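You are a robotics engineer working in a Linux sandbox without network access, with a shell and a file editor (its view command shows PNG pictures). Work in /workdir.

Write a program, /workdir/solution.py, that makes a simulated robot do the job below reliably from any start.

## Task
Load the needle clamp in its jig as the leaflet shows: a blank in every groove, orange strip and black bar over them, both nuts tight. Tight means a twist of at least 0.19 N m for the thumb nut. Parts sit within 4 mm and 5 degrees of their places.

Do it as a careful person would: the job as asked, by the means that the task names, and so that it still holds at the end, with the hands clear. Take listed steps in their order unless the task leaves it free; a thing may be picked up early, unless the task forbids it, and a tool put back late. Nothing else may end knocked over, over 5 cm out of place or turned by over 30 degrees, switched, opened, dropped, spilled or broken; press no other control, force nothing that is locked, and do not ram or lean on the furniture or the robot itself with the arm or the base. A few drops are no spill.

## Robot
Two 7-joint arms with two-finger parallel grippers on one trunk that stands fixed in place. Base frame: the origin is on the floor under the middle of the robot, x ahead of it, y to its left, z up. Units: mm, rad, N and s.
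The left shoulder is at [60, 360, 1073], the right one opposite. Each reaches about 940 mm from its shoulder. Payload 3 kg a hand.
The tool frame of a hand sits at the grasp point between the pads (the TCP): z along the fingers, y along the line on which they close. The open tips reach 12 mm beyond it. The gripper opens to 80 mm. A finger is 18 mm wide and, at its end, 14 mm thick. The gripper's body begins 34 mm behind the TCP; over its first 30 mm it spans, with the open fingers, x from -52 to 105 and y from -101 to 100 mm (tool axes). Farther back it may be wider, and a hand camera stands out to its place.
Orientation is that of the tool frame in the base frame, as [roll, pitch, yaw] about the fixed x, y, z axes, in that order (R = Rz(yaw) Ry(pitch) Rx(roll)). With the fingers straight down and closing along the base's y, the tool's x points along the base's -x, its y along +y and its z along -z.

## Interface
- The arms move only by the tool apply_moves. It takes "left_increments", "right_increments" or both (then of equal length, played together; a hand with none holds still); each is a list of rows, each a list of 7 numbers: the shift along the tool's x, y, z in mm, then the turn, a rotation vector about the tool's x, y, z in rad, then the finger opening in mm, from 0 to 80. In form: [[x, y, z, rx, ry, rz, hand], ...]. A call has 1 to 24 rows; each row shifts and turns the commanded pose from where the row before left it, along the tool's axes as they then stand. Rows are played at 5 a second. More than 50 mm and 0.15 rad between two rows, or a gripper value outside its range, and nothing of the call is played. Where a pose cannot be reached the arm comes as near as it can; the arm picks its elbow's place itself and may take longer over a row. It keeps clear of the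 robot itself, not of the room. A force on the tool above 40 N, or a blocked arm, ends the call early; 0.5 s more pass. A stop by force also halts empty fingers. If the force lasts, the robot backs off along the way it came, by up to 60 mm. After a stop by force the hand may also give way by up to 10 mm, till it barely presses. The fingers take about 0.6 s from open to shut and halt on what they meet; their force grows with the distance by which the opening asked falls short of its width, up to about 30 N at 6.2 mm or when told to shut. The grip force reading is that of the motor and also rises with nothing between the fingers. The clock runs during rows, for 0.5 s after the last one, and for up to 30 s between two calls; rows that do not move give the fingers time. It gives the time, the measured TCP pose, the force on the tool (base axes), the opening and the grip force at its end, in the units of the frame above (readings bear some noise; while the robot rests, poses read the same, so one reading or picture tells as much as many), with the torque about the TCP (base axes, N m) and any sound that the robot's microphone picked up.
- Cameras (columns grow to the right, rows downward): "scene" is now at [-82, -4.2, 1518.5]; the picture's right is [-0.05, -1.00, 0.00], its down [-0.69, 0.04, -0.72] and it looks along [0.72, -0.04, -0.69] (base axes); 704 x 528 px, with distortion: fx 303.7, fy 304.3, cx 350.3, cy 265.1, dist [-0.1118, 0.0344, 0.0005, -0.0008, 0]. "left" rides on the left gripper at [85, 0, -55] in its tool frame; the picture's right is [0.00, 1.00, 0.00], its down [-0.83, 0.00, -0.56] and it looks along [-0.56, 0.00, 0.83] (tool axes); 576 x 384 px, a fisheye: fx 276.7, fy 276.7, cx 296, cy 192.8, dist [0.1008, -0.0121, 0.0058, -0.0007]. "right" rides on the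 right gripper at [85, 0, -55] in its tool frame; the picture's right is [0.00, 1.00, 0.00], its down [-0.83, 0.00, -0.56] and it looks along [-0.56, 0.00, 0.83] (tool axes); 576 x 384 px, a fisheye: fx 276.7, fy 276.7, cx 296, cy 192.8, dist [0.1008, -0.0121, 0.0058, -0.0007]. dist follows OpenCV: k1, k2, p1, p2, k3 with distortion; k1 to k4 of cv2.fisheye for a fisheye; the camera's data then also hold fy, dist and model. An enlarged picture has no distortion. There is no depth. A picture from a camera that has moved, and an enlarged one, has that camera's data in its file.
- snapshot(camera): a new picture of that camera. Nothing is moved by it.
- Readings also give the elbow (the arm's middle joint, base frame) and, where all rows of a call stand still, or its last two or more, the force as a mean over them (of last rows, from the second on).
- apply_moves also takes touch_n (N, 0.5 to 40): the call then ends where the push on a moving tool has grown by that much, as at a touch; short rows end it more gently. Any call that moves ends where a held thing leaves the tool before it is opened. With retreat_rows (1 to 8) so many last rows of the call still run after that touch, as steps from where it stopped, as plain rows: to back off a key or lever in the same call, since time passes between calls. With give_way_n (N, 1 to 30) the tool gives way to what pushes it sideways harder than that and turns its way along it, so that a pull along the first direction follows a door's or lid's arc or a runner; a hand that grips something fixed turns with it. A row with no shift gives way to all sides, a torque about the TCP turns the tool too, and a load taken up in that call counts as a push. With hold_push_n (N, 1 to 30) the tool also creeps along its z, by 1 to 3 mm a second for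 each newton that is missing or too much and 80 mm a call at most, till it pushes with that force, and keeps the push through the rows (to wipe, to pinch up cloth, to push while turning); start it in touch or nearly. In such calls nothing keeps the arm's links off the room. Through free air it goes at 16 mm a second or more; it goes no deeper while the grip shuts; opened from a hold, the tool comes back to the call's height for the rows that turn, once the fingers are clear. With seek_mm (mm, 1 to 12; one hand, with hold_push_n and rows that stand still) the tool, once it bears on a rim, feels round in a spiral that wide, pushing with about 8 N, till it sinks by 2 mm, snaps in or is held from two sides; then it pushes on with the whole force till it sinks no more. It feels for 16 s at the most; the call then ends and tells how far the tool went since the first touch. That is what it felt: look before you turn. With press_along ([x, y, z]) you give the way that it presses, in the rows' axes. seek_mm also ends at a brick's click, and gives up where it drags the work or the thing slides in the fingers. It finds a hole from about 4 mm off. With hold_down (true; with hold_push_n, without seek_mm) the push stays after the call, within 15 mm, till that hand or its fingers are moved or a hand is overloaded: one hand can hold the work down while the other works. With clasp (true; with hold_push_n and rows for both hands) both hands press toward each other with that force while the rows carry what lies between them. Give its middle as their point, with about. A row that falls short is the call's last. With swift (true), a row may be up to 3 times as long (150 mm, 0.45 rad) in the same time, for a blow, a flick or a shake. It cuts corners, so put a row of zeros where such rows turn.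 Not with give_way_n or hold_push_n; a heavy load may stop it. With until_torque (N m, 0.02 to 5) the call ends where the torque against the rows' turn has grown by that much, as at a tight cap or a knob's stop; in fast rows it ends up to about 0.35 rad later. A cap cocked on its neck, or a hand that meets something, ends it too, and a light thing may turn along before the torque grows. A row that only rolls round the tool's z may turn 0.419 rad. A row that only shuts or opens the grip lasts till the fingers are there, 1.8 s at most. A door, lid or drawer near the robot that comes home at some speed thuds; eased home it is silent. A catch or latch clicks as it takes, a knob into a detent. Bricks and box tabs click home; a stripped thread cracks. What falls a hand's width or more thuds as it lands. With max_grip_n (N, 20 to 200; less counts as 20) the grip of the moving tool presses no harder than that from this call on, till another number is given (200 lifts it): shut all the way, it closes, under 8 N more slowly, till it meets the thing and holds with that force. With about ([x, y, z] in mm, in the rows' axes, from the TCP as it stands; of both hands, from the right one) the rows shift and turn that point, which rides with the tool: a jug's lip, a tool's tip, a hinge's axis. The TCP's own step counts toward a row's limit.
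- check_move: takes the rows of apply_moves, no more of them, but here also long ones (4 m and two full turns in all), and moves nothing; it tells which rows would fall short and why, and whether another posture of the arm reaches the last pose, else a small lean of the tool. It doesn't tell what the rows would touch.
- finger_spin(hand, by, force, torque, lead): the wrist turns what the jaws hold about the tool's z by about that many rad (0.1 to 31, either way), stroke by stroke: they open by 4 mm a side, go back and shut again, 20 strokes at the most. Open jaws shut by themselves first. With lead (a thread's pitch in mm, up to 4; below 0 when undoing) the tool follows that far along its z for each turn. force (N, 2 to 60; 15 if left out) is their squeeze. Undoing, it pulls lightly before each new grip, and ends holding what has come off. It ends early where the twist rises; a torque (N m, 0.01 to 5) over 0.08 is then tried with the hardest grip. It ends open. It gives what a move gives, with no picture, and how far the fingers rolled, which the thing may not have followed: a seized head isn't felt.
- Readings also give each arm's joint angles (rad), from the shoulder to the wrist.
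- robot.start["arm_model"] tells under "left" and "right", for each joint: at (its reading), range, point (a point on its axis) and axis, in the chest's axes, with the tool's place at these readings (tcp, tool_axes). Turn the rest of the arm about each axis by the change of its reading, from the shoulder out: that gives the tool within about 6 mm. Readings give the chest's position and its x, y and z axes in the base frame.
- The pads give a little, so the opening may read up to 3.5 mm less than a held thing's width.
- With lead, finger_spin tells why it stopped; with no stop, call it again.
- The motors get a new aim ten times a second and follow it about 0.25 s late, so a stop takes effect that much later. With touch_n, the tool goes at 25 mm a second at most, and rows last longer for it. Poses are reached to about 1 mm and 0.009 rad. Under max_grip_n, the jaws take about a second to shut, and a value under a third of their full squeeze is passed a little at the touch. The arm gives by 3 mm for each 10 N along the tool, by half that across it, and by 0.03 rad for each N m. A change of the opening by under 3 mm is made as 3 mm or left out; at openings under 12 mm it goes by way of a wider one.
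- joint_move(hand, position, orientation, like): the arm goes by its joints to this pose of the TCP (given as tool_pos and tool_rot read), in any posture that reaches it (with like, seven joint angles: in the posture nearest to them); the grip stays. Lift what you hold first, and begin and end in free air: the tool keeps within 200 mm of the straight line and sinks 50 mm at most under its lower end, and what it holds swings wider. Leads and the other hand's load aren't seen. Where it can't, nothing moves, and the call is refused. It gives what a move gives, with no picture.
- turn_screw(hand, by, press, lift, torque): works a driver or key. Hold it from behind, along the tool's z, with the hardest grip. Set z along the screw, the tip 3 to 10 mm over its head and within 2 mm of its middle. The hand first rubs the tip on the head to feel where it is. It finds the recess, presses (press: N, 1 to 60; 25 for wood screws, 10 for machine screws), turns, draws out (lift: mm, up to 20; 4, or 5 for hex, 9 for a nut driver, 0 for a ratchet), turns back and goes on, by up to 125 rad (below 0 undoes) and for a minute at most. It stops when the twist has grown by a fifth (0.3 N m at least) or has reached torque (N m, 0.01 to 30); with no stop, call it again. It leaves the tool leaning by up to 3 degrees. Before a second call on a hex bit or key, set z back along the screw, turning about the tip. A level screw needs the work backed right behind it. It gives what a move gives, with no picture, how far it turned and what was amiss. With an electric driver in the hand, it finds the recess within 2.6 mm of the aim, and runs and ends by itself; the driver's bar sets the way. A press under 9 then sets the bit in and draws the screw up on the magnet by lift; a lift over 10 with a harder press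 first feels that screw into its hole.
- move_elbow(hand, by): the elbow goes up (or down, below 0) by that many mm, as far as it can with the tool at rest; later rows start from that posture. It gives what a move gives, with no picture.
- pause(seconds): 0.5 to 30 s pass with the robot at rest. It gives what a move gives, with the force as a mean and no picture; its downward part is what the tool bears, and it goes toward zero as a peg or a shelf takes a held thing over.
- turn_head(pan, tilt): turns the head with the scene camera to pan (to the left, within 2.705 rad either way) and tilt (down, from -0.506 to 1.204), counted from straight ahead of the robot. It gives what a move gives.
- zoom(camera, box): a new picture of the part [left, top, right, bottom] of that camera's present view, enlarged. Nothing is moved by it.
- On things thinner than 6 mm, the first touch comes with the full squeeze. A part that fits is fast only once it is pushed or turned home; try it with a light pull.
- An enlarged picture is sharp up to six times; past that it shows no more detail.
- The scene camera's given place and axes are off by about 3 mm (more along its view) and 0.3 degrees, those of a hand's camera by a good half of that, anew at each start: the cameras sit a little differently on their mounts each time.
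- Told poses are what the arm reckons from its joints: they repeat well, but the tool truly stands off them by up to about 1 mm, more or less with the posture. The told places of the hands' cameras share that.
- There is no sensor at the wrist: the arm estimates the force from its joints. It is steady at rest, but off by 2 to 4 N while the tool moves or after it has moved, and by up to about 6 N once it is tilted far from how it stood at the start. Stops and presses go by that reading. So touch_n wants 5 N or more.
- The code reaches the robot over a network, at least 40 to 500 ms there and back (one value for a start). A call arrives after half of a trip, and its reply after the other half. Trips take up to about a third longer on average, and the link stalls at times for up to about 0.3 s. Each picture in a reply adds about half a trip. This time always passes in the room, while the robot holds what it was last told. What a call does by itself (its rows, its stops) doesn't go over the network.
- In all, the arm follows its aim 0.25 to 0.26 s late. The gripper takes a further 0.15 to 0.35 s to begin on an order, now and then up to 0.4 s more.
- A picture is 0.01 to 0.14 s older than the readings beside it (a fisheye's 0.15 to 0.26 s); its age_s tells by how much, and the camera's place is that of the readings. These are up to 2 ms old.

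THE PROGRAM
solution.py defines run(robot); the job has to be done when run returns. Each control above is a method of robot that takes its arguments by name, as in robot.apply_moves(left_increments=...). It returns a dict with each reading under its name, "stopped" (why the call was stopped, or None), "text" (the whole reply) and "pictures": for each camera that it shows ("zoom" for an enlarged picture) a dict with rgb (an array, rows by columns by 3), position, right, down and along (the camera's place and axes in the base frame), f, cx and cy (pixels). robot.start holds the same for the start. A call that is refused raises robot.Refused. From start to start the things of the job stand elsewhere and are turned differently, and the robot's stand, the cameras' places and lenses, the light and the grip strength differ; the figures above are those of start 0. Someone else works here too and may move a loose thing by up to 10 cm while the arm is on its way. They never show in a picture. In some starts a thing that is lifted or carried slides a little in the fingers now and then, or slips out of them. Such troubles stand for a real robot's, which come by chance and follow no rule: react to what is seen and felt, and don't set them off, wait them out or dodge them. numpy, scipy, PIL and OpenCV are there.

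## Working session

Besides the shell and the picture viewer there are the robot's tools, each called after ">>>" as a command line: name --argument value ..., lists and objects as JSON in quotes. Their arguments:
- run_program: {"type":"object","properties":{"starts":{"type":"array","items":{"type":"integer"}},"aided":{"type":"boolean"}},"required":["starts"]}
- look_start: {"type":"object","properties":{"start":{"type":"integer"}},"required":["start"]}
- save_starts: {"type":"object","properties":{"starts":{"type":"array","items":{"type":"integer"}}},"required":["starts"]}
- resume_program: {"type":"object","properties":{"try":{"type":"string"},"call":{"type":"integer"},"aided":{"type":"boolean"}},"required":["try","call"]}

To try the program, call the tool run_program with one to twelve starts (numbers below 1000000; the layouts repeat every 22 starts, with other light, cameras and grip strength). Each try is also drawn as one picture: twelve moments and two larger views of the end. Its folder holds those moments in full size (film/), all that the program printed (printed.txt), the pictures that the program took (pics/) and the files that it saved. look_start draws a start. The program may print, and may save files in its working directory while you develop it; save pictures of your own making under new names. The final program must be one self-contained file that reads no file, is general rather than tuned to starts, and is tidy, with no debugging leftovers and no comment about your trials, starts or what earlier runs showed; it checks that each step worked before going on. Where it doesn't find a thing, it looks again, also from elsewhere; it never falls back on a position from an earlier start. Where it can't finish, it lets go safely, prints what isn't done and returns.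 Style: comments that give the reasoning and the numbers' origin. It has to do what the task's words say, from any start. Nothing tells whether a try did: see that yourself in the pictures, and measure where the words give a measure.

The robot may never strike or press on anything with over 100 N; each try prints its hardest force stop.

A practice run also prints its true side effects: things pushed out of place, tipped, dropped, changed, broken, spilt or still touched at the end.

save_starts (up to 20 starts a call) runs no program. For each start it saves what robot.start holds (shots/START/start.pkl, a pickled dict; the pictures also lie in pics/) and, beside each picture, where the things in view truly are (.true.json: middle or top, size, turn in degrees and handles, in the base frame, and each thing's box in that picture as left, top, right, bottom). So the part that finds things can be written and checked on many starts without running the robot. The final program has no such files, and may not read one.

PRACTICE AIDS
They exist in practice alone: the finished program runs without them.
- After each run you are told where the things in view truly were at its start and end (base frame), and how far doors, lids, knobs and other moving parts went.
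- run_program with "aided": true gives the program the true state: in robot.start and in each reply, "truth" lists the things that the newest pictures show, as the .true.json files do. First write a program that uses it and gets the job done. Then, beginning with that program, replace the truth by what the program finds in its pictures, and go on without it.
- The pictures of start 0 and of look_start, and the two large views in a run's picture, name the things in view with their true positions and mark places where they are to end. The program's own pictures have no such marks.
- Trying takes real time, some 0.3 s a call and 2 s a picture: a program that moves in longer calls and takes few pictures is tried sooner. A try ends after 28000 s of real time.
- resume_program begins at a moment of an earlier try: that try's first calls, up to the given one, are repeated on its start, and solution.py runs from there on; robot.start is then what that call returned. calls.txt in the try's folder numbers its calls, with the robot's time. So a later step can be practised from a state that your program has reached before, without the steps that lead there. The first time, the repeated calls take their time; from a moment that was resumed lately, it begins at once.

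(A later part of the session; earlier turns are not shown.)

```bash
cd /workdir; cat src/30_parts.py src/40_spot.py src/50_arm.py
```

```text
# ---------------------------------------------------------------------------
# The parts, as measured in close-up pictures. Each has its origin in the middle
# of its underside, x across the clamp (away from the comb), y along it, z up.
# ---------------------------------------------------------------------------

SIDES = (-1, 1)
PITCH = 18.0
GROOVES = PITCH * (np.arange(10) - 4.5)
STUDS = np.array([[-9.0, -110.0], [-9.0, 110.0]])
STUD_TOP = 42.0
PLATE = 10.0  # thickness of the jig's plate
TABLE_DEPTH = (-275.0, 125.0)  # the jig is bolted down: the table's edge and the leaflet are this far from its pocket
BLANK_RADIUS, BLANK_END = 1.6, 59.8
BLANK_SEAT = np.array([-40.7, 0.0, 12.0 + BLANK_RADIUS])  # midway between the two end stops
STRIP_SEAT = 15.2  # height of the blanks' tops in the jaw
STRIP_THICK, BAR_THICK = 6.0, 10.0
STUD_OUT = STUD_TOP - STRIP_SEAT - STRIP_THICK - BAR_THICK  # how far a stud stands out of the bar
NUT_RADIUS, NUT_BOSS, NUT_HEIGHT = 12.9, 9.9, 13.0
NUT_BORE = 5.0  # a nut sinks this far over its stud before the thread meets it
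CARRIER = 20.0  # the pallet and the rest hold their parts this high over the table


def teeth(xs, flank, crest):
    """Edges and solids of a row of V notches, whose floors lie 12 mm high."""
    lines, solids = [], []
    for y, s in itertools.product(GROOVES, SIDES):
        foot, top = y + s * flank, y + s * crest
        lines += [[(x, top, 20) for x in xs], [(x, foot, 12) for x in xs]]
        lines += [[(x, foot, 12), (x, top, 20)] for x in xs]
    for y in np.append(GROOVES - PITCH / 2, 90):
        wide, narrow = (np.clip([y - PITCH / 2 + d, y + PITCH / 2 - d], -90, 90) for d in (flank, crest))
        solids.append(np.vstack([box(xs, wide, [12]), box(xs, narrow, [20])]))
    return lines, solids


def jig_shape():
    """The origin is the middle of the pocket's floor."""
    lines, solids = teeth((-101.9, -88.7), 1.35, 7.2)
    lines += [frame((-108.8, -104.75), (-90, 90), 20), frame((-119.3, 44.3), (-149.7, 149.7), 0),
              [(-108.8, -90, 0), (-108.8, 90, 0)]]
    solids += [box((-108.8, -104.75), (-90, 90), (0, 20)), box((-104.8, -88.7), (-90, 90), (0, 12)),
               box((-119.5, 44.5), (-150, 150), (-PLATE, 0))]
    for s in SIDES:
        for xs, ys in (((-36.2, -28.6), (97.6, 122)), ((28.6, 36.2), (97.6, 122)), ((-26.3, 26.3), (127.5, 137.2))):
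            lines.append(frame(xs, s * np.array(ys), 8))
            solids.append(box(xs, s * np.array(ys), (0, 8)))
        solids += [drum(x, s * 135, 5, (0, 6)) for x in (-102, -57)]  # the heads of its bolts
    return Shape(lines, solids, ends=89.9)


def jaw_shape():
    lines, solids = teeth((8.6, 21.4), 1.15, 7.4)
    lines += [frame((-26, 26), (-125, 125), 0), frame((23.4, 26), (-90, 90), 20)]
    solids += [box((-26, 26), (-125, 125), (0, 12)), box((23.4, 26), (-90, 90), (12, 20))]
    for y, s in itertools.product(GROOVES, SIDES):
        lines += [[(-26, y + s * half, z), (6, y + s * half, z)] for half, z in ((1.15, 12), (3.4, 15))]
    for y in np.append(GROOVES - PITCH / 2, 90):
        solids.append(box((-26, 6), np.clip([y - 5.6, y + 5.6], -90, 90), (12, 15)))
    rods = []
    for s, (x, y) in zip(SIDES, STUDS):
        lines += [[(-26, s * 90, 12), (-26, s * 125, 12), (26, s * 125, 12), (26, s * 90, 12)],
                  frame((-24, 6), (s * 94.2, s * 125), 15), [(23.4, s * 90, 12), (23.4, s * 90, 20)],
                  [(26, s * 90, 12), (26, s * 90, 20)]]
        solids += [box((-24, 6), (s * 94.2, s * 125), (12, 15)), drum(x, y, 2.9, (15, STUD_TOP - 1))]
        rods.append(((x, y, 16), (x, y, STUD_TOP - 1), 2.9))
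        lines.append(ring(x, y, STUD_TOP, 2.05, 8))
    return Shape(lines, solids, rods, ends=89.9)


class Plank(Shape):
    """The strip or the bar: a 244 x 28 mm flat with a 7.5 mm hole for each stud.

    On the jaw there are other edges all round it. Its own are told by their `tint`:
    the way that the colour changes from outside to inside.
    """

    def __init__(self, thick, half, tint):
        lines = [frame((-half, half), (-121.85, 121.85), z) for z in (0.15, thick - 0.15)]
        lines += [ring(0, y, z, 3.75) for y in STUDS[:, 1] for z in (0.15, thick)]
        super().__init__(lines, [box((-13.85, 13.85), (-121.85, 121.85), (0.15, thick - 0.15))], step=1.5, ends=89.9)
        self.thick, self.tint = thick, unit(np.array(tint))

    @staticmethod
    def from_hole(points):
        return (points - np.outer(np.sign(points[:, 1]), STUDS[1, 1] * Y)) * (1, 1, 0)

    def visible(self, eye, points):
        on_top = eye + (points - eye) * (self.thick - eye[2]) / (points[:, 2:] - eye[2])
        return super().visible(eye, points) | (norm(self.from_hole(on_top), axis=1) < 3.5)

    def could_be(self, view, points, rate, colour, change):
        inward = np.where(norm(self.from_hole(points), axis=1)[:, None] < 5, self.from_hole(points),
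                          np.clip(points, -108 * Y, 108 * Y) - points * (1, 1, 0))
        change = change * np.sign((rate * inward).sum(1))[:, None, None]
        # A sheen can make the black bar lighter than the dark jig, so dim edges pass either way.
        return (unit(change) @ self.tint > 0.25) | (colour.max(2) < 0.35 * view.bright) & (self.tint < 0).all()


class Nut(Shape):
    """A knurled wheel on a short boss, in which the hole is countersunk."""

    def __init__(self):
        lines = [ring(0, 0, NUT_HEIGHT - 0.5, NUT_RADIUS - 0.2, 48), ring(0, 0, 3.2, NUT_RADIUS - 0.1, 48),
                 ring(0, 0, 3, NUT_BOSS, 48), ring(0, 0, 0.1, NUT_BOSS, 48),
                 ring(0, 0, NUT_HEIGHT, 3.3), ring(0, 0, 0, 4.1)]
        solids = [drum(0, 0, NUT_RADIUS - 0.2, (3.2, NUT_HEIGHT - 0.5)), drum(0, 0, NUT_BOSS, (0, 4))]
        super().__init__(lines, solids, [((0, 0, 3.5), (0, 0, NUT_HEIGHT - 1), NUT_RADIUS)], step=1.0)

    def could_be(self, view, points, rate, colour, change):
        # Brass borders on most of its edges; only the shaded knurl looks grey. It is yellower than the strip.
        r, g, b = np.moveaxis(colour, 2, 0)
        return ((r > 1.5 * b + 3) & (g - b > 0.5 * (r - b))).any(1).mean() > 0.4


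def blank_shape():
    """The origin is its centre; it lies along x."""
    r = BLANK_RADIUS
    a = np.linspace(0, 2 * np.pi, 13)
    ends = [np.stack([np.full(13, BLANK_END * s), r * np.cos(a), r * np.sin(a)], 1) for s in SIDES]
    return Shape(ends, [np.vstack(ends)], [((-59, 0, 0), (59, 0, 0), r)], step=1.5)


def pallet_shape():
    lines, solids = [frame((-65.8, 65.8), (-99.8, 99.8), 6)], [box((-66, 66), (-100, 100), (0, 6))]
    for s in SIDES:
        xs = (38 * s, 46 * s)
        solids.append(box(xs, (-90, 90), (6, CARRIER)))
        for y in np.append(GROOVES - PITCH / 2, 90):
            ys = np.clip([y - 5.2, y + 5.2], -90, 90)
            lines.append(frame(xs, ys, 24))
            solids.append(box(xs, ys, (CARRIER, 24)))
    return Shape(lines, solids)


def rest_shape():
    rails = [((-55, 55), (70 * s, 80 * s)) for s in SIDES]
    return Shape([frame((-60, 60), (-90, 90), 6)] + [frame(*rail, CARRIER) for rail in rails],
                 [box((-60, 60), (-90, 90), (0, 6))] + [box(*rail, (6, CARRIER)) for rail in rails])


JIG, JAW, NUT, BLANK = jig_shape(), jaw_shape(), Nut(), blank_shape()
STRIP, BAR = Plank(STRIP_THICK, 14.05, (1, 0, -1)), Plank(BAR_THICK, 13.95, (-1, -1, -1))
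PALLET, REST = pallet_shape(), rest_shape()
SHAPES = {"jig": JIG, "jaw": JAW, "strip": STRIP, "bar": BAR, "nut": NUT, "blank": BLANK,
          "pallet": PALLET, "rest": REST}


def shape_of(name):
    """A thing's name begins with its kind."""
    return SHAPES[name.split()[0]]


def bounds(name, T=np.eye(4)):
    return apply(T, np.vstack(shape_of(name).corners))


def width_of(name):
    """The width at which the fingers take a part: its lesser one."""
    return np.ptp(bounds(name)[:, :2], axis=0).min()


# ---------------------------------------------------------------------------
# The hand, in its tool frame, as measured in pictures of it.
# ---------------------------------------------------------------------------

TIP, FINGER = 12.0, 14.5  # how far a finger reaches beyond the TCP, and how thick it is
CAMERA = np.array([85.0, 0.0, -55.0])


def pad_shape(opening):
    """The outlines of the two black pads, as the hand's own camera sees them."""
    outlines = ([(6.4, 0.3, 11.55), (6.4, 9, 11.55)],
                [(-8.4, 8, -5.35), (-8.4, 0, -5.35), (-8.7, 0, 1.1)],
                [(-8.85, 0, 5.75), (-8.6, 0, 8.8), (-6.75, 0, 11.05), (-2.2, 0, 12.15)],
                [(2.25, 0, 12.15), (6.4, 0, 11.55)],
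                [(8.7, 9.4, -5.35), (8.7, 9.3, 7)],
                [(8.1, 8.2, -5.4), (-8.5, 8.2, -5.4)])
    return Shape([(np.array(line) + Y * opening / 2) * (1, s, 1) for s in SIDES for line in outlines], [], step=0.8)


def hand_corners(opening):
    """The hand as convex solids: the fingers first, then the rest."""
    solids = []
    for s in SIDES:
        def across(*ys):
            return s * (opening / 2 + np.array(ys))
        solids.append(box((-9, 9), across(0, FINGER), (-5.5, TIP)))
        solids.append(np.vstack([box((-9, 9), across(8, 15), [-5.5]), box((-10.5, 10.5), across(18, 26), [-24])]))
        solids.append(box((-10.5, 10.5), across(10, 26), (-34, -24)))
    body = np.vstack([box((-17, 17), (-93, 93), [-34]), box((-21, 21), (-101, 101), [-42]),
                      box((-32, 32), (-104, 104), [-110])])
    camera = np.array([(x, y, z) for x, z in ((89, -47), (108, -68), (92, -84), (70, -60)) for y in (-14, 14)])
    stalk = np.array([(x, y, z) for x, z in ((80, -66), (80, -80), (25, -88), (25, -102)) for y in (-7, 7)])
    return solids + [body, box((-52, -26), (-17, 17), (-83, -42)), drum(0, 0, 46, (-100, -230)), camera, stalk]


# ---------------------------------------------------------------------------
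# Spotting parts by colour, in a picture laid flat onto the table.
# ---------------------------------------------------------------------------

AREA = np.array([[440.0, -660.0], [1000.0, 660.0]])  # the corners of what the arms reach


def table_grid(z, step):
    xs, ys = (np.arange(low, high, step) for low, high in AREA.T)
    return np.stack(np.meshgrid(xs, ys, [z], indexing="ij"), -1)[:, :, 0]


def colour_mask(view, colour, table):
    """Which pixels have this colour, judged against the grey of the table top."""
    pixels = view.project(table_grid(table, 10))
    seen = view.sample(pixels)[view.inside(pixels)]
    if len(seen) < 20:
        return np.zeros(view.rgb.shape[:2], np.float32)
    grey = seen[np.ptp(seen, axis=1) <= 0.35 * seen.max(1)]
    grey = grey if len(grey) >= 20 else seen
    white = np.median(grey[grey.sum(1) >= np.median(grey.sum(1))], axis=0)
    r, g, b = np.moveaxis(view.smooth / np.maximum(white, 1), 2, 0)
    warm = (r - b > 0.4 * r) & (r > 0.12)
    yellow = (g - b) / np.maximum(r - b, 1e-3)  # 0 for red, 1 for yellow
    blue = (b - r > 0.35 * b) & (b > g) & (b > 0.15)
    brightest = np.maximum(np.maximum(r, g), b)
    # Bare steel has no colour of its own. It outshines a dark ground, and is lighter or darker than the table.
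    around = cv2.medianBlur(view.smooth[..., 1].astype(np.uint8), 13) / white[1]
    return {"thin": (np.where(around < 0.6, g - around, np.abs(g - around)) > 0.03 + 0.12 * around) & ~blue,
            "red": warm & (yellow < 0.17),
            "orange": warm & (yellow > 0.2) & (yellow < 0.54),
            "brass": warm & (yellow > 0.54) & (yellow < 1.0),
            "blue": blue,
            "dark": (brightest < 0.6) & ~blue & ~warm,
            "black": (brightest < 0.27) & ~blue & ~warm}[colour].astype(np.float32)


# For each shape: its colour, the height at which that shows, the patch that has
# it (x from, x to, half the length), and a patch inside it that hasn't.
LOOKS = {
    JIG: ("dark", 0, (-119.5, 44.5, 150), (-109, -85, 90)),
    JAW: ("red", 18, (22, 27, 90), None),
    STRIP: ("orange", 4, (-15, 15, 122), None),
    BAR: ("black", 6, (-15, 15, 122), None),
    NUT: ("brass", 8, (-11, 11, 11), None),
    BLANK: ("thin", 0, (-60, 60, 1.6), None),
    PALLET: ("blue", 6, (-66, 66, 100), None),
    REST: ("blue", 6, (-60, 60, 90), None),
}


def paint_out(mask, view, colour, things):
    """Clear the mask where these things account for it: any edge is thin, too."""
    for name, T in things.items():
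        shape = shape_of(name)
        if colour == "thin":
            for pixel in np.rint(view.project(apply(T, shape.edges(apply(inv(T), view.eye))[0]))):
                cv2.circle(mask, (int(pixel[0]), int(pixel[1])), 2 if shape is BLANK else 4, 0, -1)
        elif colour == LOOKS[shape][0]:
            cv2.fillConvexPoly(mask, cv2.convexHull(np.rint(view.project(bounds(name, T))).astype(np.int32)), 0)
    return mask


def spot(view, shape, z, table, count, known):
    """Rough poses at height z where the shape's colour patch shows, apart from the known things; the best first."""
    colour, height, patch, gap = LOOKS[shape]
    step = 2.0
    mask = paint_out(colour_mask(view, colour, table), view, colour, known)
    grid = table_grid(z + height, step / 2)
    pixels = view.project(grid).astype(np.float32)
    mask = cv2.remap(mask, pixels, None, cv2.INTER_LINEAR) * view.inside(pixels)
    if shape is BLANK:  # the table's edge, its legs and the leaflet's foot look much like one
        behind = view.eye + (grid - view.eye) * (table - view.eye[2]) / (z - view.eye[2])
        x = apply(inv(known["jig"]), behind)[..., 0]
        mask *= (x > TABLE_DEPTH[0] + 15) & (x < TABLE_DEPTH[1] - 15)
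    mask = cv2.resize(mask, None, fx=0.5, fy=0.5, interpolation=cv2.INTER_AREA)

    reach = span(np.hypot(max(-patch[0], patch[1]), patch[2]) + 12, step)
    u, v = np.meshgrid(reach, reach, indexing="ij")
    half_turn = patch[0] == -patch[1]
    yaws = [0.0] if shape is NUT else np.arange(-90, 90 if half_turn else 270, 2 if shape in (JAW, BLANK) else 4) * DEG
    best, best_yaw = np.full(mask.shape, -1, np.float32), np.zeros(mask.shape)
    for yaw in yaws:
        x, y = u * np.cos(yaw) + v * np.sin(yaw), v * np.cos(yaw) - u * np.sin(yaw)

        def within(low, high, half, grow=0):
            return (x >= low - grow) & (x <= high + grow) & (np.abs(y) <= half + grow)

        core, rim = within(*patch), within(*patch, 12) & ~within(*patch, 5)
        kernel = core / core.sum() - rim / rim.sum()
        if gap:
            kernel -= 0.2 * within(*gap) / within(*gap).sum()
        score = cv2.filter2D(mask, -1, kernel.astype(np.float32), borderType=cv2.BORDER_CONSTANT)
        best_yaw[score > best] = yaw
        best = np.maximum(best, score)

    # A patch that lies half on the thing gets nearly half of its score.
    found, least = [], max(0.2, best.max() / 2)
    for _ in range(count):
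        i, j = np.unravel_index(np.argmax(best), best.shape)
        if best[i, j] < least:
            break
        found.append(flat((*(AREA[0] + step * np.array([i, j]) + 0.5), z), best_yaw[i, j]))
        around = apply(found[-1], box((patch[0] - 12, patch[1] + 12), (-patch[2] - 12, patch[2] + 12), [0]))
        cv2.fillConvexPoly(best, cv2.convexHull(((around[:, :2] - AREA[0])[:, ::-1] / step).astype(np.int32)), -1)
    return found


# ---------------------------------------------------------------------------
# The arms.
# ---------------------------------------------------------------------------

DOWN = turn(Y, np.pi)
MOUNT = placed(turn(Y, -34.2 * DEG) @ turn(Z, np.pi / 2), CAMERA)  # the camera, as the robot tells it
TOUCH = 7.0  # N: clear of the 2 to 4 N by which the force reading drifts


class Mishap(Exception):
    """A step went wrong and is worth another try; the text says what happened."""


class Stuck(Exception):
    """The job can't go on; the text says why."""


def pointing(place, yaw, lean=(0.0, 0.0)):
    """A hand's pose: fingers down, turned by yaw, the tips then leaning toward `lean` by its length.

    At yaw 0 the camera is on the robot's side and the fingers close along y.
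    """
    return pose(place, (lean[1], -lean[0], 0)) @ turn(Z, yaw) @ DOWN


class Arm:
    def __init__(self, robot, side):
        self.robot, self.side, self.reply = robot, side, robot.start
        self.sign = 1 if side == "left" else -1
        self.shoulder = np.add(robot.start["chest position"], robot.start["arm_model"][side]["point"][0])
        self.opening, self.closed = 80.0, False  # how wide the fingers stand unless they are shut
        self.load = None  # the name of what they hold
        self.held = self.source = None  # its pose in the tool's frame, and the pose it was taken from
        self.lens = robot.start["pictures"][side]
        # Readings and pictures disagree on the hand's place by a steady mm or so; the pictures count.
        self.offset = (View(self.lens).T @ inv(MOUNT))[:3, 3] - self.reply[side + "_tool_pos"]
        self.aim = self.pose  # the commanded pose, as far as it is known
        self.fix = np.eye(4)

    @property
    def pose(self):
        angles = Rotation.from_euler("xyz", self.reply[self.side + "_tool_rot"])
        return pose(self.reply[self.side + "_tool_pos"] + self.offset, angles.as_rotvec())

    @property
    def width(self):
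        return self.reply[self.side + "_grip_width"]

    @property
    def wound(self):
        """How far the upper arm is rolled, or the forearm beyond the 1 rad that work takes.

        Trips close by the shoulder, or through a straight wrist, wind them up toward their stops.
        """
        angles = np.abs(self.reply[self.side + "_joint angles"])
        return max(angles[2], angles[4] - 1)

    @property
    def holds(self):
        """Whether the load is still there: without it the fingers shut. The thinnest, a blank, reads 1.7 mm."""
        return self.load is not None and self.width > width_of(self.load) / 4

    def posture(self, T):
        """The pose's yaw, as the last joint has to get there, its lean, and how far it is within reach (mm).

        From the arm's model: the wrist lies 207 mm behind the TCP and 88 mm aside, toward the
        shoulder, and can be 719 mm from that. The last joint goes 164 degrees either way from
        a middle that lies 45 degrees off the arm's plane.
        """
        lean = unit(T[:2, 2]) * np.arccos(np.clip(-T[2, 2], -1, 1))
        upright = inv(pose(turn=(lean[1], -lean[0], 0)))
        x, y, z = apply(upright, T[:3, 3] - 207 * T[:3, 2] - self.shoulder)
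        middle = np.arctan2(y, x) - self.sign * 45 * DEG
        roll = wrap(heading(upright @ T @ DOWN) - middle)
        spare = min(719 - np.hypot(np.hypot(x, y) - 88, z), 50 * (160 * DEG - abs(roll)))
        return middle + roll, lean, spare

    def reaches(self, T):
        # 4 mm are kept in hand for the corrections made by eye. A hand that leans further lies on the table.
        return T[2, 2] < -np.cos(55 * DEG) and self.posture(T)[2] > 4

    def path(self, start, goal, step):
        """Poses a row apart; the hand turns the way round that its last joint allows."""
        (yaw0, lean0, _), (yaw1, lean1, _) = self.posture(start), self.posture(goal)
        way = goal[:3, 3] - start[:3, 3]
        n = int(max(norm(way) / step, (abs(yaw1 - yaw0) + norm(lean1 - lean0)) / 0.14)) + 1
        return [pointing(start[:3, 3] + t * way, yaw0 + t * (yaw1 - yaw0), lean0 + t * (lean1 - lean0))
                for t in np.arange(1, n + 1) / n]

    def play(self, poses, **options):
        """Play one row for each pose. True if they ended early, at a touch that was asked for."""
        steps = [inv(a) @ b for a, b in zip([self.aim] + poses, poses)]
        rows = [[*map(float, (*d[:3, 3], *rotvec(d), 0 if self.closed else self.opening))] for d in steps]
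        self.reply = self.robot.apply_moves(**{self.side + "_increments": rows}, **options)
        stopped = self.reply["stopped"]
        # Friction leaves the hand half a mm off its aim, now this way, now that; so the
        # reading corrects the aim only by degrees, unless the rows were cut short.
        off = inv(poses[-1]) @ self.pose
        arrived = not stopped and norm(off[:3, 3]) < 5 and norm(rotvec(off)) < 0.05
        self.aim = poses[-1] @ pose(off[:3, 3] / 4, rotvec(off) / 4) if arrived else self.pose
        if self.load and not self.holds:
            raise Mishap(f"the {self.load} slipped out of the {self.side} hand")
        if not (arrived or stopped and "touch_n" in options):
            raise Mishap(f"the {self.side} hand didn't get where it was sent ({stopped or 'it fell short'})")
        return not arrived

    def move(self, *goals, step=45.0, **options):
        """Go through these poses. True if that ended early, at a touch that was asked for."""
        poses = [self.aim]
        for goal in goals:
            # A still row at each corner, which the arm would cut otherwise.
            poses += self.path(poses[-1], goal, step) + [goal]
        return any(self.play(poses[i:i + 24], **options) for i in range(1, len(poses), 24))

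    def feel(self, goal, force=TOUCH):
        """Go there slowly, and stop at a touch. True if there was one."""
        # At 7.5 mm a second the arm's lag takes it 2 mm further, which adds some 13 N at the worst.
        return self.move(goal, step=1.5, touch_n=force)

    def rise(self, by, step=45.0):
        self.move(raised(self.aim, by), step=step)

    def correct(self, goal):
        """Shift the aim by what the hand is off this pose."""
        self.move(goal @ inv(self.pose) @ self.aim)

    def shut(self):
        self.closed = True
        self.play([self.aim])

    def open(self, opening=None):
        self.opening, self.closed, self.load = opening or self.opening, False, None
        self.play([self.aim])

    def spin(self, turns, force=15.0):
        """Turn the nut between the fingers, stroke by stroke, with this squeeze. True if it turned hard."""
        # The thread is M6, of 1 mm pitch. Short of 0.3 N m, the twist is lost in the reading's scatter.
        self.load = None
        self.reply = self.robot.finger_spin(hand=self.side, by=float(2 * np.pi * turns), lead=float(np.sign(turns)),
                                            force=force, torque=0.3)
        self.aim, self.closed = self.pose, False
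        return bool(self.reply["stopped"])

    def twists(self, steps):
        """Roll the hand clockwise, 2 degrees at a time. Gives the torque against it after each step."""
        torques = []
        for _ in range(steps):
            self.play([self.aim @ turn(Z, 2 * DEG)])
            torques.append(self.reply[self.side + "_ft_torque"][2])
        return np.array(torques)

    def unwind(self):
        """Set the arm's rolls back, with the hand where it is. It needs free air all round."""
        like = [0.0 if i % 2 == 0 else angle for i, angle in enumerate(self.reply[self.side + "_joint angles"])]
        self.reply = self.robot.joint_move(hand=self.side, position=self.reply[self.side + "_tool_pos"],
                                           orientation=self.reply[self.side + "_tool_rot"], like=like)
        self.aim = self.pose

    def view(self, picture):
        view = View(picture, self.fix)
        view.hand = view.T @ inv(MOUNT @ self.fix)
        view.screens.append((view.hand, [planes(c) for c in hand_corners(self.width)[:8]]))
        return view

    def look(self, points=None):
        """A picture from the hand's camera, enlarged around the points if some are given."""
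        if points is not None:
            whole = View(self.lens)
            whole.T = self.pose @ MOUNT @ self.fix
            pixels = whole.project(np.reshape(points, (-1, 3)))
            # Enlarging shows more up to six times, which is a box of 96 px.
            half = np.clip(np.ptp(pixels, axis=0).max() / 2 + 8, 48, whole.size.min() / 2)
            middle = np.clip((pixels.min(0) + pixels.max(0)) / 2, half, whole.size - half)
            if half < 150:
                corners = [int(c) for c in (*(middle - half), *(middle + half))]
                return self.view(self.robot.zoom(camera=self.side, box=corners)["pictures"]["zoom"])
        return self.view(self.robot.snapshot(camera=self.side)["pictures"][self.side])

    def calibrate(self):
        """Find how the camera really sits on the hand, from where the pads show in its picture."""
        picture = self.lens
        for opening in (60, 40, 80):
            view, pads = View(picture), pad_shape(self.width)
            told = view.T @ inv(MOUNT)
            seen = search([view], pads, told, grid_moves(x=(6, 0.5), y=(5, 0.5), z=(6, 0.5)), 0.3)
            seen, share = fit([view], pads, seen, [3, 3, 3, 0.003, 0.003, 0.003], 0.8)
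            if share > 0.8:
                self.fix = inv(MOUNT) @ inv(seen) @ view.T
                return
            self.open(opening)
            picture = self.robot.snapshot(camera=self.side)["pictures"][self.side]
        raise Stuck(f"the {self.side} camera doesn't show the fingers")
```

```bash
cd /workdir; sed -n 1,290p src/60_bench.py
```

```text
# ---------------------------------------------------------------------------
# Fitting things where they lie, and the room that is left for a hand.
# ---------------------------------------------------------------------------

FOUND = 0.55  # the share of its edges that a part has to show; a right fit has 0.65 to 1
SURE = 0.75  # a share that a wrong fit doesn't get
LEVEL = 1.2 * DEG  # a part that lies on anything else by one end is tilted by more
FLIPPED = shift(z=NUT_HEIGHT) @ turn(X, np.pi)  # a nut on its back, in the frame of one that stands there


def refine(views, shape, T, slack, rise=1.0):
    """Fit a part that lies within `slack` mm of T and about `rise` mm of its height."""
    swing = 1e-6 if shape is NUT else slack / norm(shape.points[:, :2], axis=1).max()
    moves = grid_moves(x=(slack, slack / 8), y=(slack, slack / 8), z=(rise, max(rise / 2, 1)), rz=(swing, swing / 6))
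    T = search(views, shape, T, moves, slack / 10)
    # A level part may seem tilted by as much as the camera is, some 0.2 degrees.
    lean = 0.004 if tilt(T) < LEVEL else 0.04
    return fit(views, shape, T, [slack, slack, rise, lean, lean, swing], max(1.2, slack / 6))


def refine_long(view, shape, T):
    """Fit a long part that may lie anyhow: its length and its taper in the picture tell its height and its slope."""
    for far in (36, 9):
        sight = unit(apply(inv(T), view.eye))
        across = grid_moves(x=(far / 4, far / 32), z=(far / 2, far / 6), rx=(0.15, 0.05), rz=(far / 500, far / 4000))
        along = grid_moves(x=(1, 0.5), y=(far, far / 30), z=(far, far / 24))
        for moves in (across, along):
            moves[:, :3] += np.outer(moves[:, 2], sight - Z)  # nearer or further, not up or down
            T = search([view], shape, T, moves, far / 40)
    return fit([view], shape, T, [3, 3, 4, 0.06, 0.06, 0.02])


def refine_nut(view, ground, near):
    """Fit a nut that may lie anyhow, with its middle on the line of sight to this place. Its y axis comes out level."""
    fits, rims = [], NUT.points[norm(NUT.points[:, :2], axis=1) > 5]  # a stud under its hole doesn't carry it
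    # As a rule it lies on a face or on its rim. A pose that leans has to fit a tenth better to be believed.
    for lies, lean in (((0, 90, 180), 0), ((30, 60, 120, 150), 0.2)):
        for lie in np.array(lies) * DEG:
            for yaw in np.linspace(0, 2 * np.pi, 1 + int(12 * np.sin(lie)), endpoint=False):
                T = flat(near, yaw) @ turn(Y, lie) @ shift(z=-NUT_HEIGHT / 2)
                for slack in (10, 2):
                    T, moves = ground.lower(T, rims, view.eye), grid_moves(x=(slack, 1), y=(slack, 1))
                    moves[:, :3] = moves[:, :3] @ T[:3, :3]  # level shifts, whichever way it lies
                    T = search([view], NUT, T, moves, 1.0)
                    T, share = fit([view], NUT, T, [1, 1, 1, 0.2 * np.sin(lie), lean, 0], 2.0)
                fits.append((T, share - lean / 2))
        # Only the boss tells its faces apart, so the edges found are counted, less the quarter that chance gives.
        T, share = max(fits, key=lambda f: (f[1] - 0.25) * len(NUT.edges(apply(inv(f[0]), view.eye))[0]))
        if share > SURE or share <= 0:
            break
    return ground.lower(flat(T[:3, 3], np.arctan2(T[1, 2], T[0, 2])) @ turn(Y, tilt(T)), rims, view.eye), share


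def slices(view, T, xs):
    """The colours across a blank at these places along it, to 4.5 mm either side, and which of them are in view."""
    axis = apply(T, np.outer(xs, X))
    across = unit(np.cross(T[:3, 0], axis - view.eye))
    points = axis[:, None] + span(4.5, 0.5)[:, None] * across[:, None]
    return view.sample(view.project(points)), view.shows(points.reshape(-1, 3)).reshape(len(axis), -1).all(1)


def end_shift(view, T):
    """How far along T's line, within 20 mm, a blank lies by its -x end. None if that end doesn't show."""
    # It hides the edges under it. So going out along its middle, the first sharp change of colour is its end:
    # over 1.5 mm, that is 0.4 of the brightness or more, where sheen and shadows stay under 0.27.
    shifts = -span(22, 0.5)
    core = slices(view, T, shifts - BLANK_END)[0][:, 8:-8].mean(1)
    return next(iter(shifts[2:-1][norm(core[3:] - core[:-3], axis=1) > 0.33 * (core[2:-1].mean(1) + 15)]), None)


def refine_blank(view, T):
    """Fit a blank that lies on T's line, seen from the side of its -x end."""
    def fitted(T, slack):
        T = search([view], BLANK, T, grid_moves(x=(slack, 0.5), y=(1, 0.5)), 0.3)
        return fit([view], BLANK, T, [slack, 0.7, 0.3, 0, 0.003, 0.01], 0.8)

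    T = fitted(T, 0)[0]
    along = end_shift(view, T)
    return fitted(T, 5) if along is None else fitted(T @ shift(x=along), 2)


def refine_line(views, T):
    """Fit a blank's height and slope to views from both sides of it."""
    for height, slope in ((10, 0.3), (3, 0.08)):
        moves = grid_moves(y=(2, 0.5), z=(height, height / 12), ry=(slope, slope / 15), rz=(0.03, 0.015))
        T = search(views, BLANK, T, moves, height / 16)
    return fit(views, BLANK, T, [0, 1, 1, 0, 0.02, 0.01], 0.8)


def refine_stray(view, ground, rough):
    """Fit a blank that rests on whatever is under it. Only its ends tell where on its line it lies."""
    def fitted(T, slack):
        T = ground.settle("blank", T, view.eye)
        T = search([view], BLANK, T, grid_moves(y=(slack, slack / 8), rz=(slack / 80, slack / 500)), slack / 10)
        return fit([view], BLANK, T, [0.3, 1, 0.5, 0, 0.01, 0.01], 1.0)

    fits = [fitted(fitted(rough @ shift(x=along), 6)[0], 2) for along in span(40, 4)]
    T, _ = max(fits, key=lambda found: found[1])
    return max((fitted(T @ shift(x=along), 1) for along in span(4, 1)), key=lambda found: found[1])


def gleam(view, T, low, high):
    """By how much a blank at T outshines what lies on both sides of it, along this stretch of it."""
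    colours, seen = slices(view, T, np.arange(low, high))
    if seen.sum() < 10:
        return 0.0
    light = np.median(colours[seen].mean(2), axis=0)
    return light[6:-6].max() / (max(light[:3].mean(), light[-3:].mean()) + 5) - 1


GLEAMS = 0.4  # over the dark jig or the blue pallet a blank gives 0.8 or more, an empty place under 0


@functools.lru_cache(None)
def hand_cloud(opening):
    """Points all over the hand, with 3 mm to spare around all but the fingers."""
    points = []
    for i, corners in enumerate(hand_corners(opening)):
        spare, step = (0, 2) if i < 6 else (3, 4)
        corners = corners + spare * np.sign(corners - corners.mean(0))
        for a, b, c in corners[ConvexHull(corners).simplices]:
            n = int(max(norm(b - a), norm(c - a), norm(c - b)) / step) + 1
            u, v = (w[np.add(*np.mgrid[:n + 1, :n + 1]) <= n] / n for w in np.mgrid[:n + 1, :n + 1])
            cloud = a + np.outer(u, b - a) + np.outer(v, c - a)
            points.append(cloud[np.unique(np.round(cloud / step), axis=0, return_index=True)[1]])
    return np.vstack(points)


def grasp(place, yaw, nod=0.0, cant=0.0):
    """A hand's pose from above, in degrees: `nod` turns it about the line on which the fingers
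    close and lifts the camera's side, `cant` tips that line."""
    return flat(place, yaw * DEG) @ DOWN @ turn(X, -cant * DEG) @ turn(Y, nod * DEG)


def tips_at(T, height, opening):
    """The pose, raised or lowered till the fingertips' lowest corner is at this height."""
    return raised(T, height - apply(T, np.vstack(hand_corners(opening)[:6]))[:, 2].min())


def underside(name):
    """Points, 2 mm apart, on which a thing can rest."""
    low, high = bounds(name).min(0), bounds(name).max(0)
    points = box(span(high[0] - BLANK_RADIUS, 2), span(high[1] - BLANK_RADIUS, 2), [low[2]])
    if shape_of(name) is NUT:  # it stands on its boss
        return box(span(6, 2), span(6, 2), [0])
    if shape_of(name) is BLANK:
        return points * (1, 0, 1)
    if shape_of(name) in (STRIP, BAR):  # a stud under a hole doesn't carry them
        return points[norm(np.abs(points[:, :2]) - (0, STUDS[1, 1]), axis=1) > 6]
    return points


class Relief:
    """The height of what stands on the table, mm by mm, widened by a margin (or narrowed, below 0)."""

    def __init__(self, table, things, margin=2):
        self.heights = np.full(np.ptp(AREA, axis=0).astype(int), table, np.float32)
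        for name, T in things.items():
            for corners, faces in zip(shape_of(name).corners, shape_of(name).solids):
                corners, faces = apply(T, corners), faces @ inv(T)
                outline = cv2.convexHull(np.rint(corners[:, :2] - AREA[0]).astype(np.int32))
                x, y, wide, long = cv2.boundingRect(outline)
                mask = cv2.fillConvexPoly(np.zeros((long, wide), np.uint8), outline - (x, y), 1)
                points = np.argwhere(mask.T) + (x, y) + AREA[0]
                roof = faces[np.argmax(faces[:, 2])]
                top = np.minimum(-(points @ roof[:2] + roof[3]) / roof[2], corners[:, 2].max())
                self.heights[self.cells(points)] = np.maximum(self.heights[self.cells(points)], top)
        disc = cv2.getStructuringElement(cv2.MORPH_ELLIPSE, (2 * abs(margin) + 1,) * 2)
        self.heights = (cv2.dilate if margin > 0 else cv2.erode)(self.heights, disc)

    def cells(self, points):
        return tuple(np.clip(np.rint(points[:, :2] - AREA[0]).astype(int), 0, np.array(self.heights.shape) - 1).T)

    def gap(self, points):
        """How far these points can sink before one of them touches."""
        return (points[:, 2] - self.heights[self.cells(points)]).min()

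    def lower(self, T, points, eye):
        """T, moved along the line of sight till one of these points of it touches."""
        for _ in range(2):
            sight = T[:3, 3] - eye
            T = shift(*-sight * self.gap(apply(T, points)) / sight[2]) @ T
        return T

    def settle(self, name, T, eye):
        """The pose in which a thing rests, its middle as low as can be, on the line of sight to T."""
        points, sight = underside(name), T[:3, 3] - eye
        rows = np.column_stack([np.ones(len(points)), points[:, :2], -points[:, :2]])
        for _ in range(3):
            needed = self.heights[self.cells(apply(level(T), points))] - points[:, 2]
            # The unknowns are its height and its slopes up and down; a slope costs a little.
            z, *slopes = linprog([1, 2, 2, 2, 2], -rows, -needed).x
            along_x, along_y = np.arctan(np.subtract(slopes[:2], slopes[2:]))
            T = flat(eye + sight * (z - eye[2]) / sight[2], heading(T)) @ turn(Y, -along_x) @ turn(X, along_y)
        return T


# ---------------------------------------------------------------------------
# What is where, and how a hand gets there.
# ---------------------------------------------------------------------------

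TRIES = 6


class Bench:
    """Knows the things on the table, finds them anew, and picks them up and puts them down."""

    def __init__(self, robot):
        self.robot = robot
        self.left, self.right = Arm(robot, "left"), Arm(robot, "right")
        self.table = 750.0  # a usual height, until it is measured
        self.jig = None
        self.seated = {}  # poses in the jig's frame
        self.stock = {f"blank in slot {j}": shift(y=y, z=CARRIER + BLANK_RADIUS)  # poses in the pallet's frame
                      for j, y in enumerate(GROOVES)}
        self.loose = {}  # poses in the base frame
        self.missing = {}  # where things that have gone were last
        self.failed_looks = collections.Counter()

    def things(self, *but):
        known = dict(self.loose)
        for base, parts in ((self.jig, {"jig": np.eye(4), **self.seated}), (self.loose.get("pallet"), self.stock)):
            if base is not None:
                known.update({name: base @ T for name, T in parts.items()})
        return {name: T for name, T in known.items() if name not in but}

    def among(self, view, things):
        """The view, with these things as screens."""
        view = copy.copy(view)
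        view.screens = view.screens + [(T, shape_of(name).solids) for name, T in things.items()]
        return view

    def note(self, name, T):
        """Keep a fitted pose, less the slight tilt that any fit has. An upright nut is the same from all sides."""
        if tilt(T) < LEVEL:
            T = flat(T[:3, 3], 0 if shape_of(name) is NUT else heading(T))
        self.loose[name] = T
        self.missing.pop(name, None)

    def arms_for(self, place):
        """Both arms, the nearer one first."""
        return sorted((self.left, self.right), key=lambda arm: norm(place - arm.shoulder))

    # -- Moving about -------------------------------------------------------

    def route(self, arm, goal):
        """Go up, across and down to a pose."""
        start = arm.aim
        ways = [start, goal]
        if abs(arm.posture(start)[0] - arm.posture(goal)[0]) > 0.7 and max(start[0, 3], goal[0, 3]) > 700:
            # A big turn is made where the camera can't swing into the leaflet behind the parts.
            middle = (start[:3, 3] + goal[:3, 3]) / 2
            middle[0] = min(start[0, 3], goal[0, 3], 700)
            ways = [start, placed(start, middle), placed(goal, middle), goal]
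        points = np.vstack(hand_corners(arm.opening) + ([bounds(arm.load, arm.held)] if arm.load else []))
        hang = max(T[2, 3] - apply(T, points)[:, 2].min()
                   for a, b in zip(ways, ways[1:]) for T in [a] + arm.path(a, b, 45))
        # As a rule the tallest thing is a stud in the jig; 10 mm are kept over it.
        tops = [bounds(name, T)[:, 2].max() for name, T in self.things().items()]
        height = max(tops + [self.table + PLATE + STUD_TOP]) + 10 + hang
        ways = [raised(T, max(0, height - T[2, 3])) for T in ways] + [goal]
        arm.move(*[b for a, b in zip([start] + ways, ways) if not np.allclose(a, b)])

    def park(self, arm, y=330.0):
        """Stand back on the hand's own side, from where its camera has the whole table in view."""
        # The lean takes the fingers out of the line of sight to the table's far side.
        goal = pointing((500, arm.sign * y, self.table + 300), 0, (0.27, 0))
        if norm(goal[:3, 3] - arm.aim[:3, 3]) > 15:
            self.route(arm, goal)
        if arm.wound > 0.3:
            arm.unwind()

    def travel(self, arm, goal):
        """Go to a pose over the table, with the other hand out of the way."""
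        self.park(self.left if arm is self.right else self.right)
        if arm.wound > 1.0 and not arm.load:
            self.park(arm)
        self.route(arm, goal)

    def overlook(self, arm, place):
        """A picture from straight above, which has a place on the table in its middle, clear of the fingers."""
        # The camera is 40 mm ahead of the TCP and has to stay short of the leaflet.
        x = min(place[0], self.jig[0, 3] + 60) - 88
        if not arm.load:
            arm.opening, arm.closed = 80.0, False
        self.travel(arm, grasp((x, place[1], self.table + 115), 180, 34))
        return arm.look()

    # -- Finding things -----------------------------------------------------
```

```bash
cd /workdir; sed -n 290,560p src/60_bench.py
```

```text
    def find_jig(self):
        """Find the jig, and with it the table's height, where the two cameras' sight lines meet."""
        views = [arm.look() for arm in (self.left, self.right)]
        table = self.table
        for _ in range(2):
            seen = [spot(view, JIG, table + PLATE, table, 1, {}) for view in views]
            if not all(seen):
                return False
            (a, b), (p, q) = [view.eye for view in views], [found[0][:3, 3] for found in seen]
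            s, t = np.linalg.lstsq(np.stack([p - a, b - q], 1), b - a, rcond=None)[0]
            rough = placed(seen[1][0], (a + s * (p - a) + b + t * (q - b)) / 2)
            table = rough[2, 3] - PLATE
        views = [arm.look(bounds("jig", rough)) for arm in (self.left, self.right)]
        fits = []
        for T in (rough, rough @ shift(x=-75) @ turn(Z, np.pi)):  # its plate looks the same either way round
            T = search(views, JIG, T, grid_moves(x=(14, 2), y=(14, 2), z=(14, 2), rz=(0.06, 0.02)), 1.5)
            fits.append(fit(views, JIG, T, [5, 5, 5, 0.004, 0.004, 0.03], 2.5))
        T, share = max(fits, key=lambda found: found[1])
        if share > FOUND:
            self.jig, self.table = level(T), T[2, 3] - PLATE
        return share > FOUND

    def survey(self):
        for arm in (self.left, self.right):
            arm.calibrate()
        for y in (250, 150, 380):
            for arm in (self.left, self.right):
                self.park(arm, y)
            if self.find_jig():
                break
        else:
            raise Stuck("the jig is nowhere to be seen")
        # From afar the height comes out a few mm wrong; the jig's size in a close view gives it better.
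        T, share = refine([self.overlook(self.right, apply(self.jig, (-37, 0, 0)))], JIG, self.jig, 8, rise=5.0)
        if share < FOUND:
            raise Mishap("the jig is not where it seemed to be")
        self.jig, self.table = level(T), T[2, 3] - PLATE
        self.park(self.right)
        # What is missed here is looked for again when its turn comes.
        self.find_in(self.left, self.left.look(), "pallet")
        view = self.right.look()
        for name in ("jaw", "strip", "bar", "nut 0", "nut 1"):
            self.find_in(self.right, view, name)
        if {"strip", "bar"} <= self.loose.keys():  # they hide much of their rest, but tell where it is
            x, y = (self.loose["strip"] + self.loose["bar"])[:2, 3] / 2
            self.missing["rest"] = placed(level(self.loose["strip"]), (x, y, self.table))
        if self.find_in(self.right, view, "rest"):
            for name in ("strip", "bar"):  # and it tells how high they lie
                self.find_in(self.right, view, name)

    def pin_down(self, view, name, rough):
        """Fit a thing that was spotted here. Most likely it rests on what is known to be under it."""
        shape, fits = shape_of(name), []
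        ground = Relief(self.table, {} if shape in (PALLET, REST) else self.things(name), -1)
        if shape is NUT and (name in self.missing or tilt(rough) > LEVEL):  # it may have fallen over
            return refine_nut(view, ground, apply(rough, Z * NUT_HEIGHT / 2))
        if shape is BLANK:
            T, share = refine_stray(view, Relief(self.table, self.things(name), 0), rough)
            known = [inv(K) @ T for other, K in self.things(name).items() if shape_of(other) is BLANK]
            return T, 0 if any((np.abs(bounds(name, K)[:, :2]) < (120, 8)).all() for K in known) else share
        # The jaw's red stop, by which it is spotted, is 24.5 mm off its middle.
        for way in [rough, rough @ shift(x=49) @ turn(Z, np.pi)] if shape is JAW else [rough]:
            T = way
            for slack in (10, 4):
                T = ground.settle(name, T, view.eye)
                T, share = refine([view], shape, T, slack, rise=0 if tilt(T) < LEVEL else 3.0)
                fits.append((T, share))
            if shape.ends and share < SURE:
                # A pose that nothing known supports has to fit a tenth better to be believed.
                fits += [(T, share - 0.1) for T, share in (refine_long(view, shape, way), refine_long(view, shape, T))]
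        return max(fits, key=lambda found: found[1])

    def find_in(self, arm, view, name):
        """Look for a loose thing all over a view, and take a closer look at each likely spot."""
        shape, others, fits = shape_of(name), self.things(name), [(None, FOUND)]
        # It lies on the table, on a carrier, or on the clamp.
        heights = [CARRIER, 0, 40] if shape in (STRIP, BAR) else [0, CARRIER, 40]
        spots = (T for z in heights for T in spot(view, shape, self.table + z, self.table, 3, others))
        last = [self.missing[name]] if name in self.missing and shape is not BLANK else []
        for rough in itertools.chain(last, spots):
            around = box((-1, 1), (-1, 1), [0])[:, None] * (40 if shape is BLANK else 8)
            close = self.among(arm.look(bounds(name, rough) + around), others)
            T, share = self.pin_down(close, name, rough)
            if close.shows(apply(T, shape.edges(apply(inv(T), close.eye))[0])).mean() > 1 / 3:
                fits.append((T, share))
                if share > SURE:
                    break
        T, _ = max(fits, key=lambda found: found[1])
        if T is not None:
            self.note(name, T)
        return T is not None

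    def find_over(self, place, name):
        """Look for a thing from above a place. If it shows off to the side, look once more from above it."""
        for _ in range(2):
            arm = self.arms_for(place)[0]
            view = self.overlook(arm, place)
            if not self.find_in(arm, view, name):
                break
            if norm((self.loose[name][:3, 3] - place)[:2]) < 40:
                # Whatever has moved it may have moved its neighbours, too.
                for other, T in list(self.loose.items()):
                    if other != name and norm(T[:3, 3] - place) < 130:
                        self.missing[other] = T
                        self.find_in(arm, view, other)
                        self.missing.pop(other, None)
                return True
            self.missing[name] = self.loose.pop(name)
            place = self.missing[name][:3, 3]
        return False

    def find(self, name):
        """See to it that a loose thing's pose is known: look where it was last, then from afar
        with either hand, then over each part of the table."""
        if name in self.loose or name in self.missing and self.find_over(self.missing[name][:3, 3], name):
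            return
        for arm in (self.right, self.left):
            self.park(arm)
        for arm, y in itertools.product((self.right, self.left), (330, 130)):
            self.park(arm, y)
            if self.find_in(arm, arm.look(), name):
                return
        for y, x in itertools.product((-300, 50, 400), (-190, 20)):
            if self.find_over(apply(self.jig, (x, y, 0)), name):
                return
        raise Stuck(f"the {name} is nowhere to be seen")

    def lift_all(self, by):
        """Each posture of an arm has its own mm of error in height, which all things share."""
        self.table, self.jig = self.table + by, raised(self.jig, by)
        self.loose = {name: raised(T, by) for name, T in self.loose.items()}

    def look_again(self, view, name):
        """Fit a loose thing to a new picture: someone may have moved it."""
        shape, was = shape_of(name), self.loose[name]
        view = self.among(view, self.things(name))
        if shape is not NUT:
            T, share = refine([view], shape, was, 8, rise=2.5)
        elif tilt(was) < LEVEL:  # from afar, one that lies on its back looks much the same
            fits = [refine([view], NUT, lie, 8, rise=0) for lie in (was, was @ FLIPPED)]
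            T, share = max(fits, key=lambda found: found[1])
        else:
            T, share = refine([view], NUT, was, 3, rise=2.0)
            sight = T[:3, 3] - view.eye  # a picture tells its distance poorly, so it keeps its height
            T = shift(*sight * (was - T)[2, 3] / sight[2]) @ T
        if tilt(was) > LEVEL and share < SURE:  # a thing that has fallen may be misjudged, or have rolled on
            T, share = max((T, share), self.pin_down(view, name, was), key=lambda found: found[1])
        risen = T[2, 3] - was[2, 3]
        if share < (FOUND if abs(risen) < 4 else SURE):
            self.missing[name] = self.loose.pop(name)
            self.failed_looks[name] += 1
            raise Mishap(f"the {name} is not where it was")
        if max(tilt(was), tilt(T)) < LEVEL and abs(risen) < 4:
            self.lift_all(risen)
        self.note(name, T)

    def register(self, view):
        """Fit the jig, with the clamp as far as it is built, to this view."""
        whole = JIG
        for name in ("jaw", "strip", "bar"):
            if name in self.seated:
                whole = whole.joined(shape_of(name), self.seated[name])
        T, share = refine([self.among(view, self.loose)], whole, level(self.jig), 4, rise=3.0)
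        if share < FOUND:
            raise Mishap("the jig doesn't show as it should")
        self.lift_all(T[2, 3] - self.jig[2, 3])
        self.jig = T

    # -- Picking up and putting down ----------------------------------------

    def clear_grasps(self, arm, grasps, opening, ends):
        """Those of the grasps that are in reach and clear at each end (the part's pose, a relief)."""
        for G in grasps:
            if all(arm.reaches(T @ G) and arm.reaches(raised(T @ G, 40)) for T, _ in ends) and \
                    all(relief.gap(apply(T @ G, hand_cloud(opening))) > 0.4 for T, relief in ends):
                yield G

    def clear_grasp(self, *args):
        return next(self.clear_grasps(*args), None)

    def grab(self, arm, name, goal):
        """Feel down to this pose, shut the fingers, and check that they have the thing."""
        arm.move(raised(goal, 24))  # the tips are still over the tallest teeth
        self.missing[name] = self.loose.pop(name)  # if this fails, it has to be looked at anew
        if arm.feel(goal):
            # Up to 3 mm early it is the thing's support, which the tips mustn't press on as they shut.
            if arm.pose[2, 3] > goal[2, 3] + 3:
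                raise Mishap(f"the fingers met something on their way to the {name}")
            arm.rise(0.6)
        arm.shut()
        # The pads give, so the reading may lie up to 3.5 mm under the width.
        if not max(width_of(name) - 4.5, 0.8) < arm.width < width_of(name) + 1.5:
            raise Mishap(f"the fingers didn't get the {name}")
        arm.load, arm.source = name, self.missing.pop(name)
        arm.held = inv(arm.pose) @ arm.source
        arm.held[1, 3] = 0  # the fingers have centred it
        arm.rise(12, step=4)

    def take(self, arm, name, opening, plan):
        """Pick a loose thing up; `plan` gives the grasp for the way that it is known to lie, or None."""
        def goal():
            G = plan()
            if G is None:
                self.missing[name] = self.loose.pop(name)  # it may be misjudged, and is looked at anew
                raise Mishap(f"there is no room to take the {name}")
            return self.loose[name] @ G

        arm.opening, arm.closed = opening, False
        above = raised(goal(), 45)
        if shape_of(name).ends:
            # From 110 mm over its middle the camera just has both ends in view. After a failed look it goes higher.
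            height = 110 + 20 * (self.failed_looks[name] % 3)
            higher = placed(above, self.loose[name][:3, 3] + height * Z), raised(above, 45)
            above = next(filter(arm.reaches, higher), above)
        self.travel(arm, above)
        self.look_again(arm.look(bounds(name, self.loose[name])), name)
        self.grab(arm, name, goal())

    def set_down(self, arm, T, above=10):
        """Carry the load to this pose, lower it till it touches, and let go."""
        name, goal = arm.load, T @ inv(arm.held)
        self.travel(arm, raised(goal, above))
        arm.feel(raised(goal, -2))
        arm.move(raised(arm.pose, 0.6))  # still pressing, the tips would spring onto the table as they open
        self.loose[name] = T
        arm.open()
        arm.rise(45)

    def free_spot(self, name):
        """The place in front of the jig where a thing has most room around it, up to 45 mm."""
        bare = Relief(self.table, self.things(name))
        room = cv2.distanceTransform((bare.heights < self.table + 1).astype(np.uint8), cv2.DIST_L2, 5)
        spots = [flat((*apply(self.jig, (x, y, 0))[:2], self.table), heading(self.jig))
                 for y in (0, -65, 65, -130, 130, -195, 195, -260) for x in (-180, -225)]
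        return max(spots, key=lambda T: min(room[bare.cells(apply(T, underside(name)))].min(), 45))

    def recover(self):
        """After a mishap: put back what is still held, note what was lost, and lift the hands clear."""
        for arm in (self.left, self.right):
            if arm.holds:
                # It may hang crooked, so it is lowered gently from higher up.
                arm.rise(30)
                self.set_down(arm, arm.source, above=35)
            elif arm.load:
                self.missing[arm.load], arm.load = arm.pose @ arm.held, None
                arm.rise(40)
            elif arm.closed:
                # Shut on a thing that they don't count as held, they let go of it. Empty, they get clear first.
                if arm.width < 0.8:
                    arm.rise(30)
                arm.open()
            if arm.wound > 1.0:  # a joint move may sink by 50 mm, and swing the camera 110 mm under the TCP
                arm.rise(max(0, self.table + PLATE + STUD_TOP + 160 - arm.aim[2, 3]))
                arm.unwind()

    def persist(self, step, *args):
        """Do a step, and begin it anew after each mishap."""
        for _ in range(TRIES):
            try:
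                self.recover()
                return step(*args)
            except (Mishap, self.robot.Refused) as mishap:
                trouble = str(mishap)
                print(f"Mishap: {trouble}.")
        raise Stuck(trouble)
```

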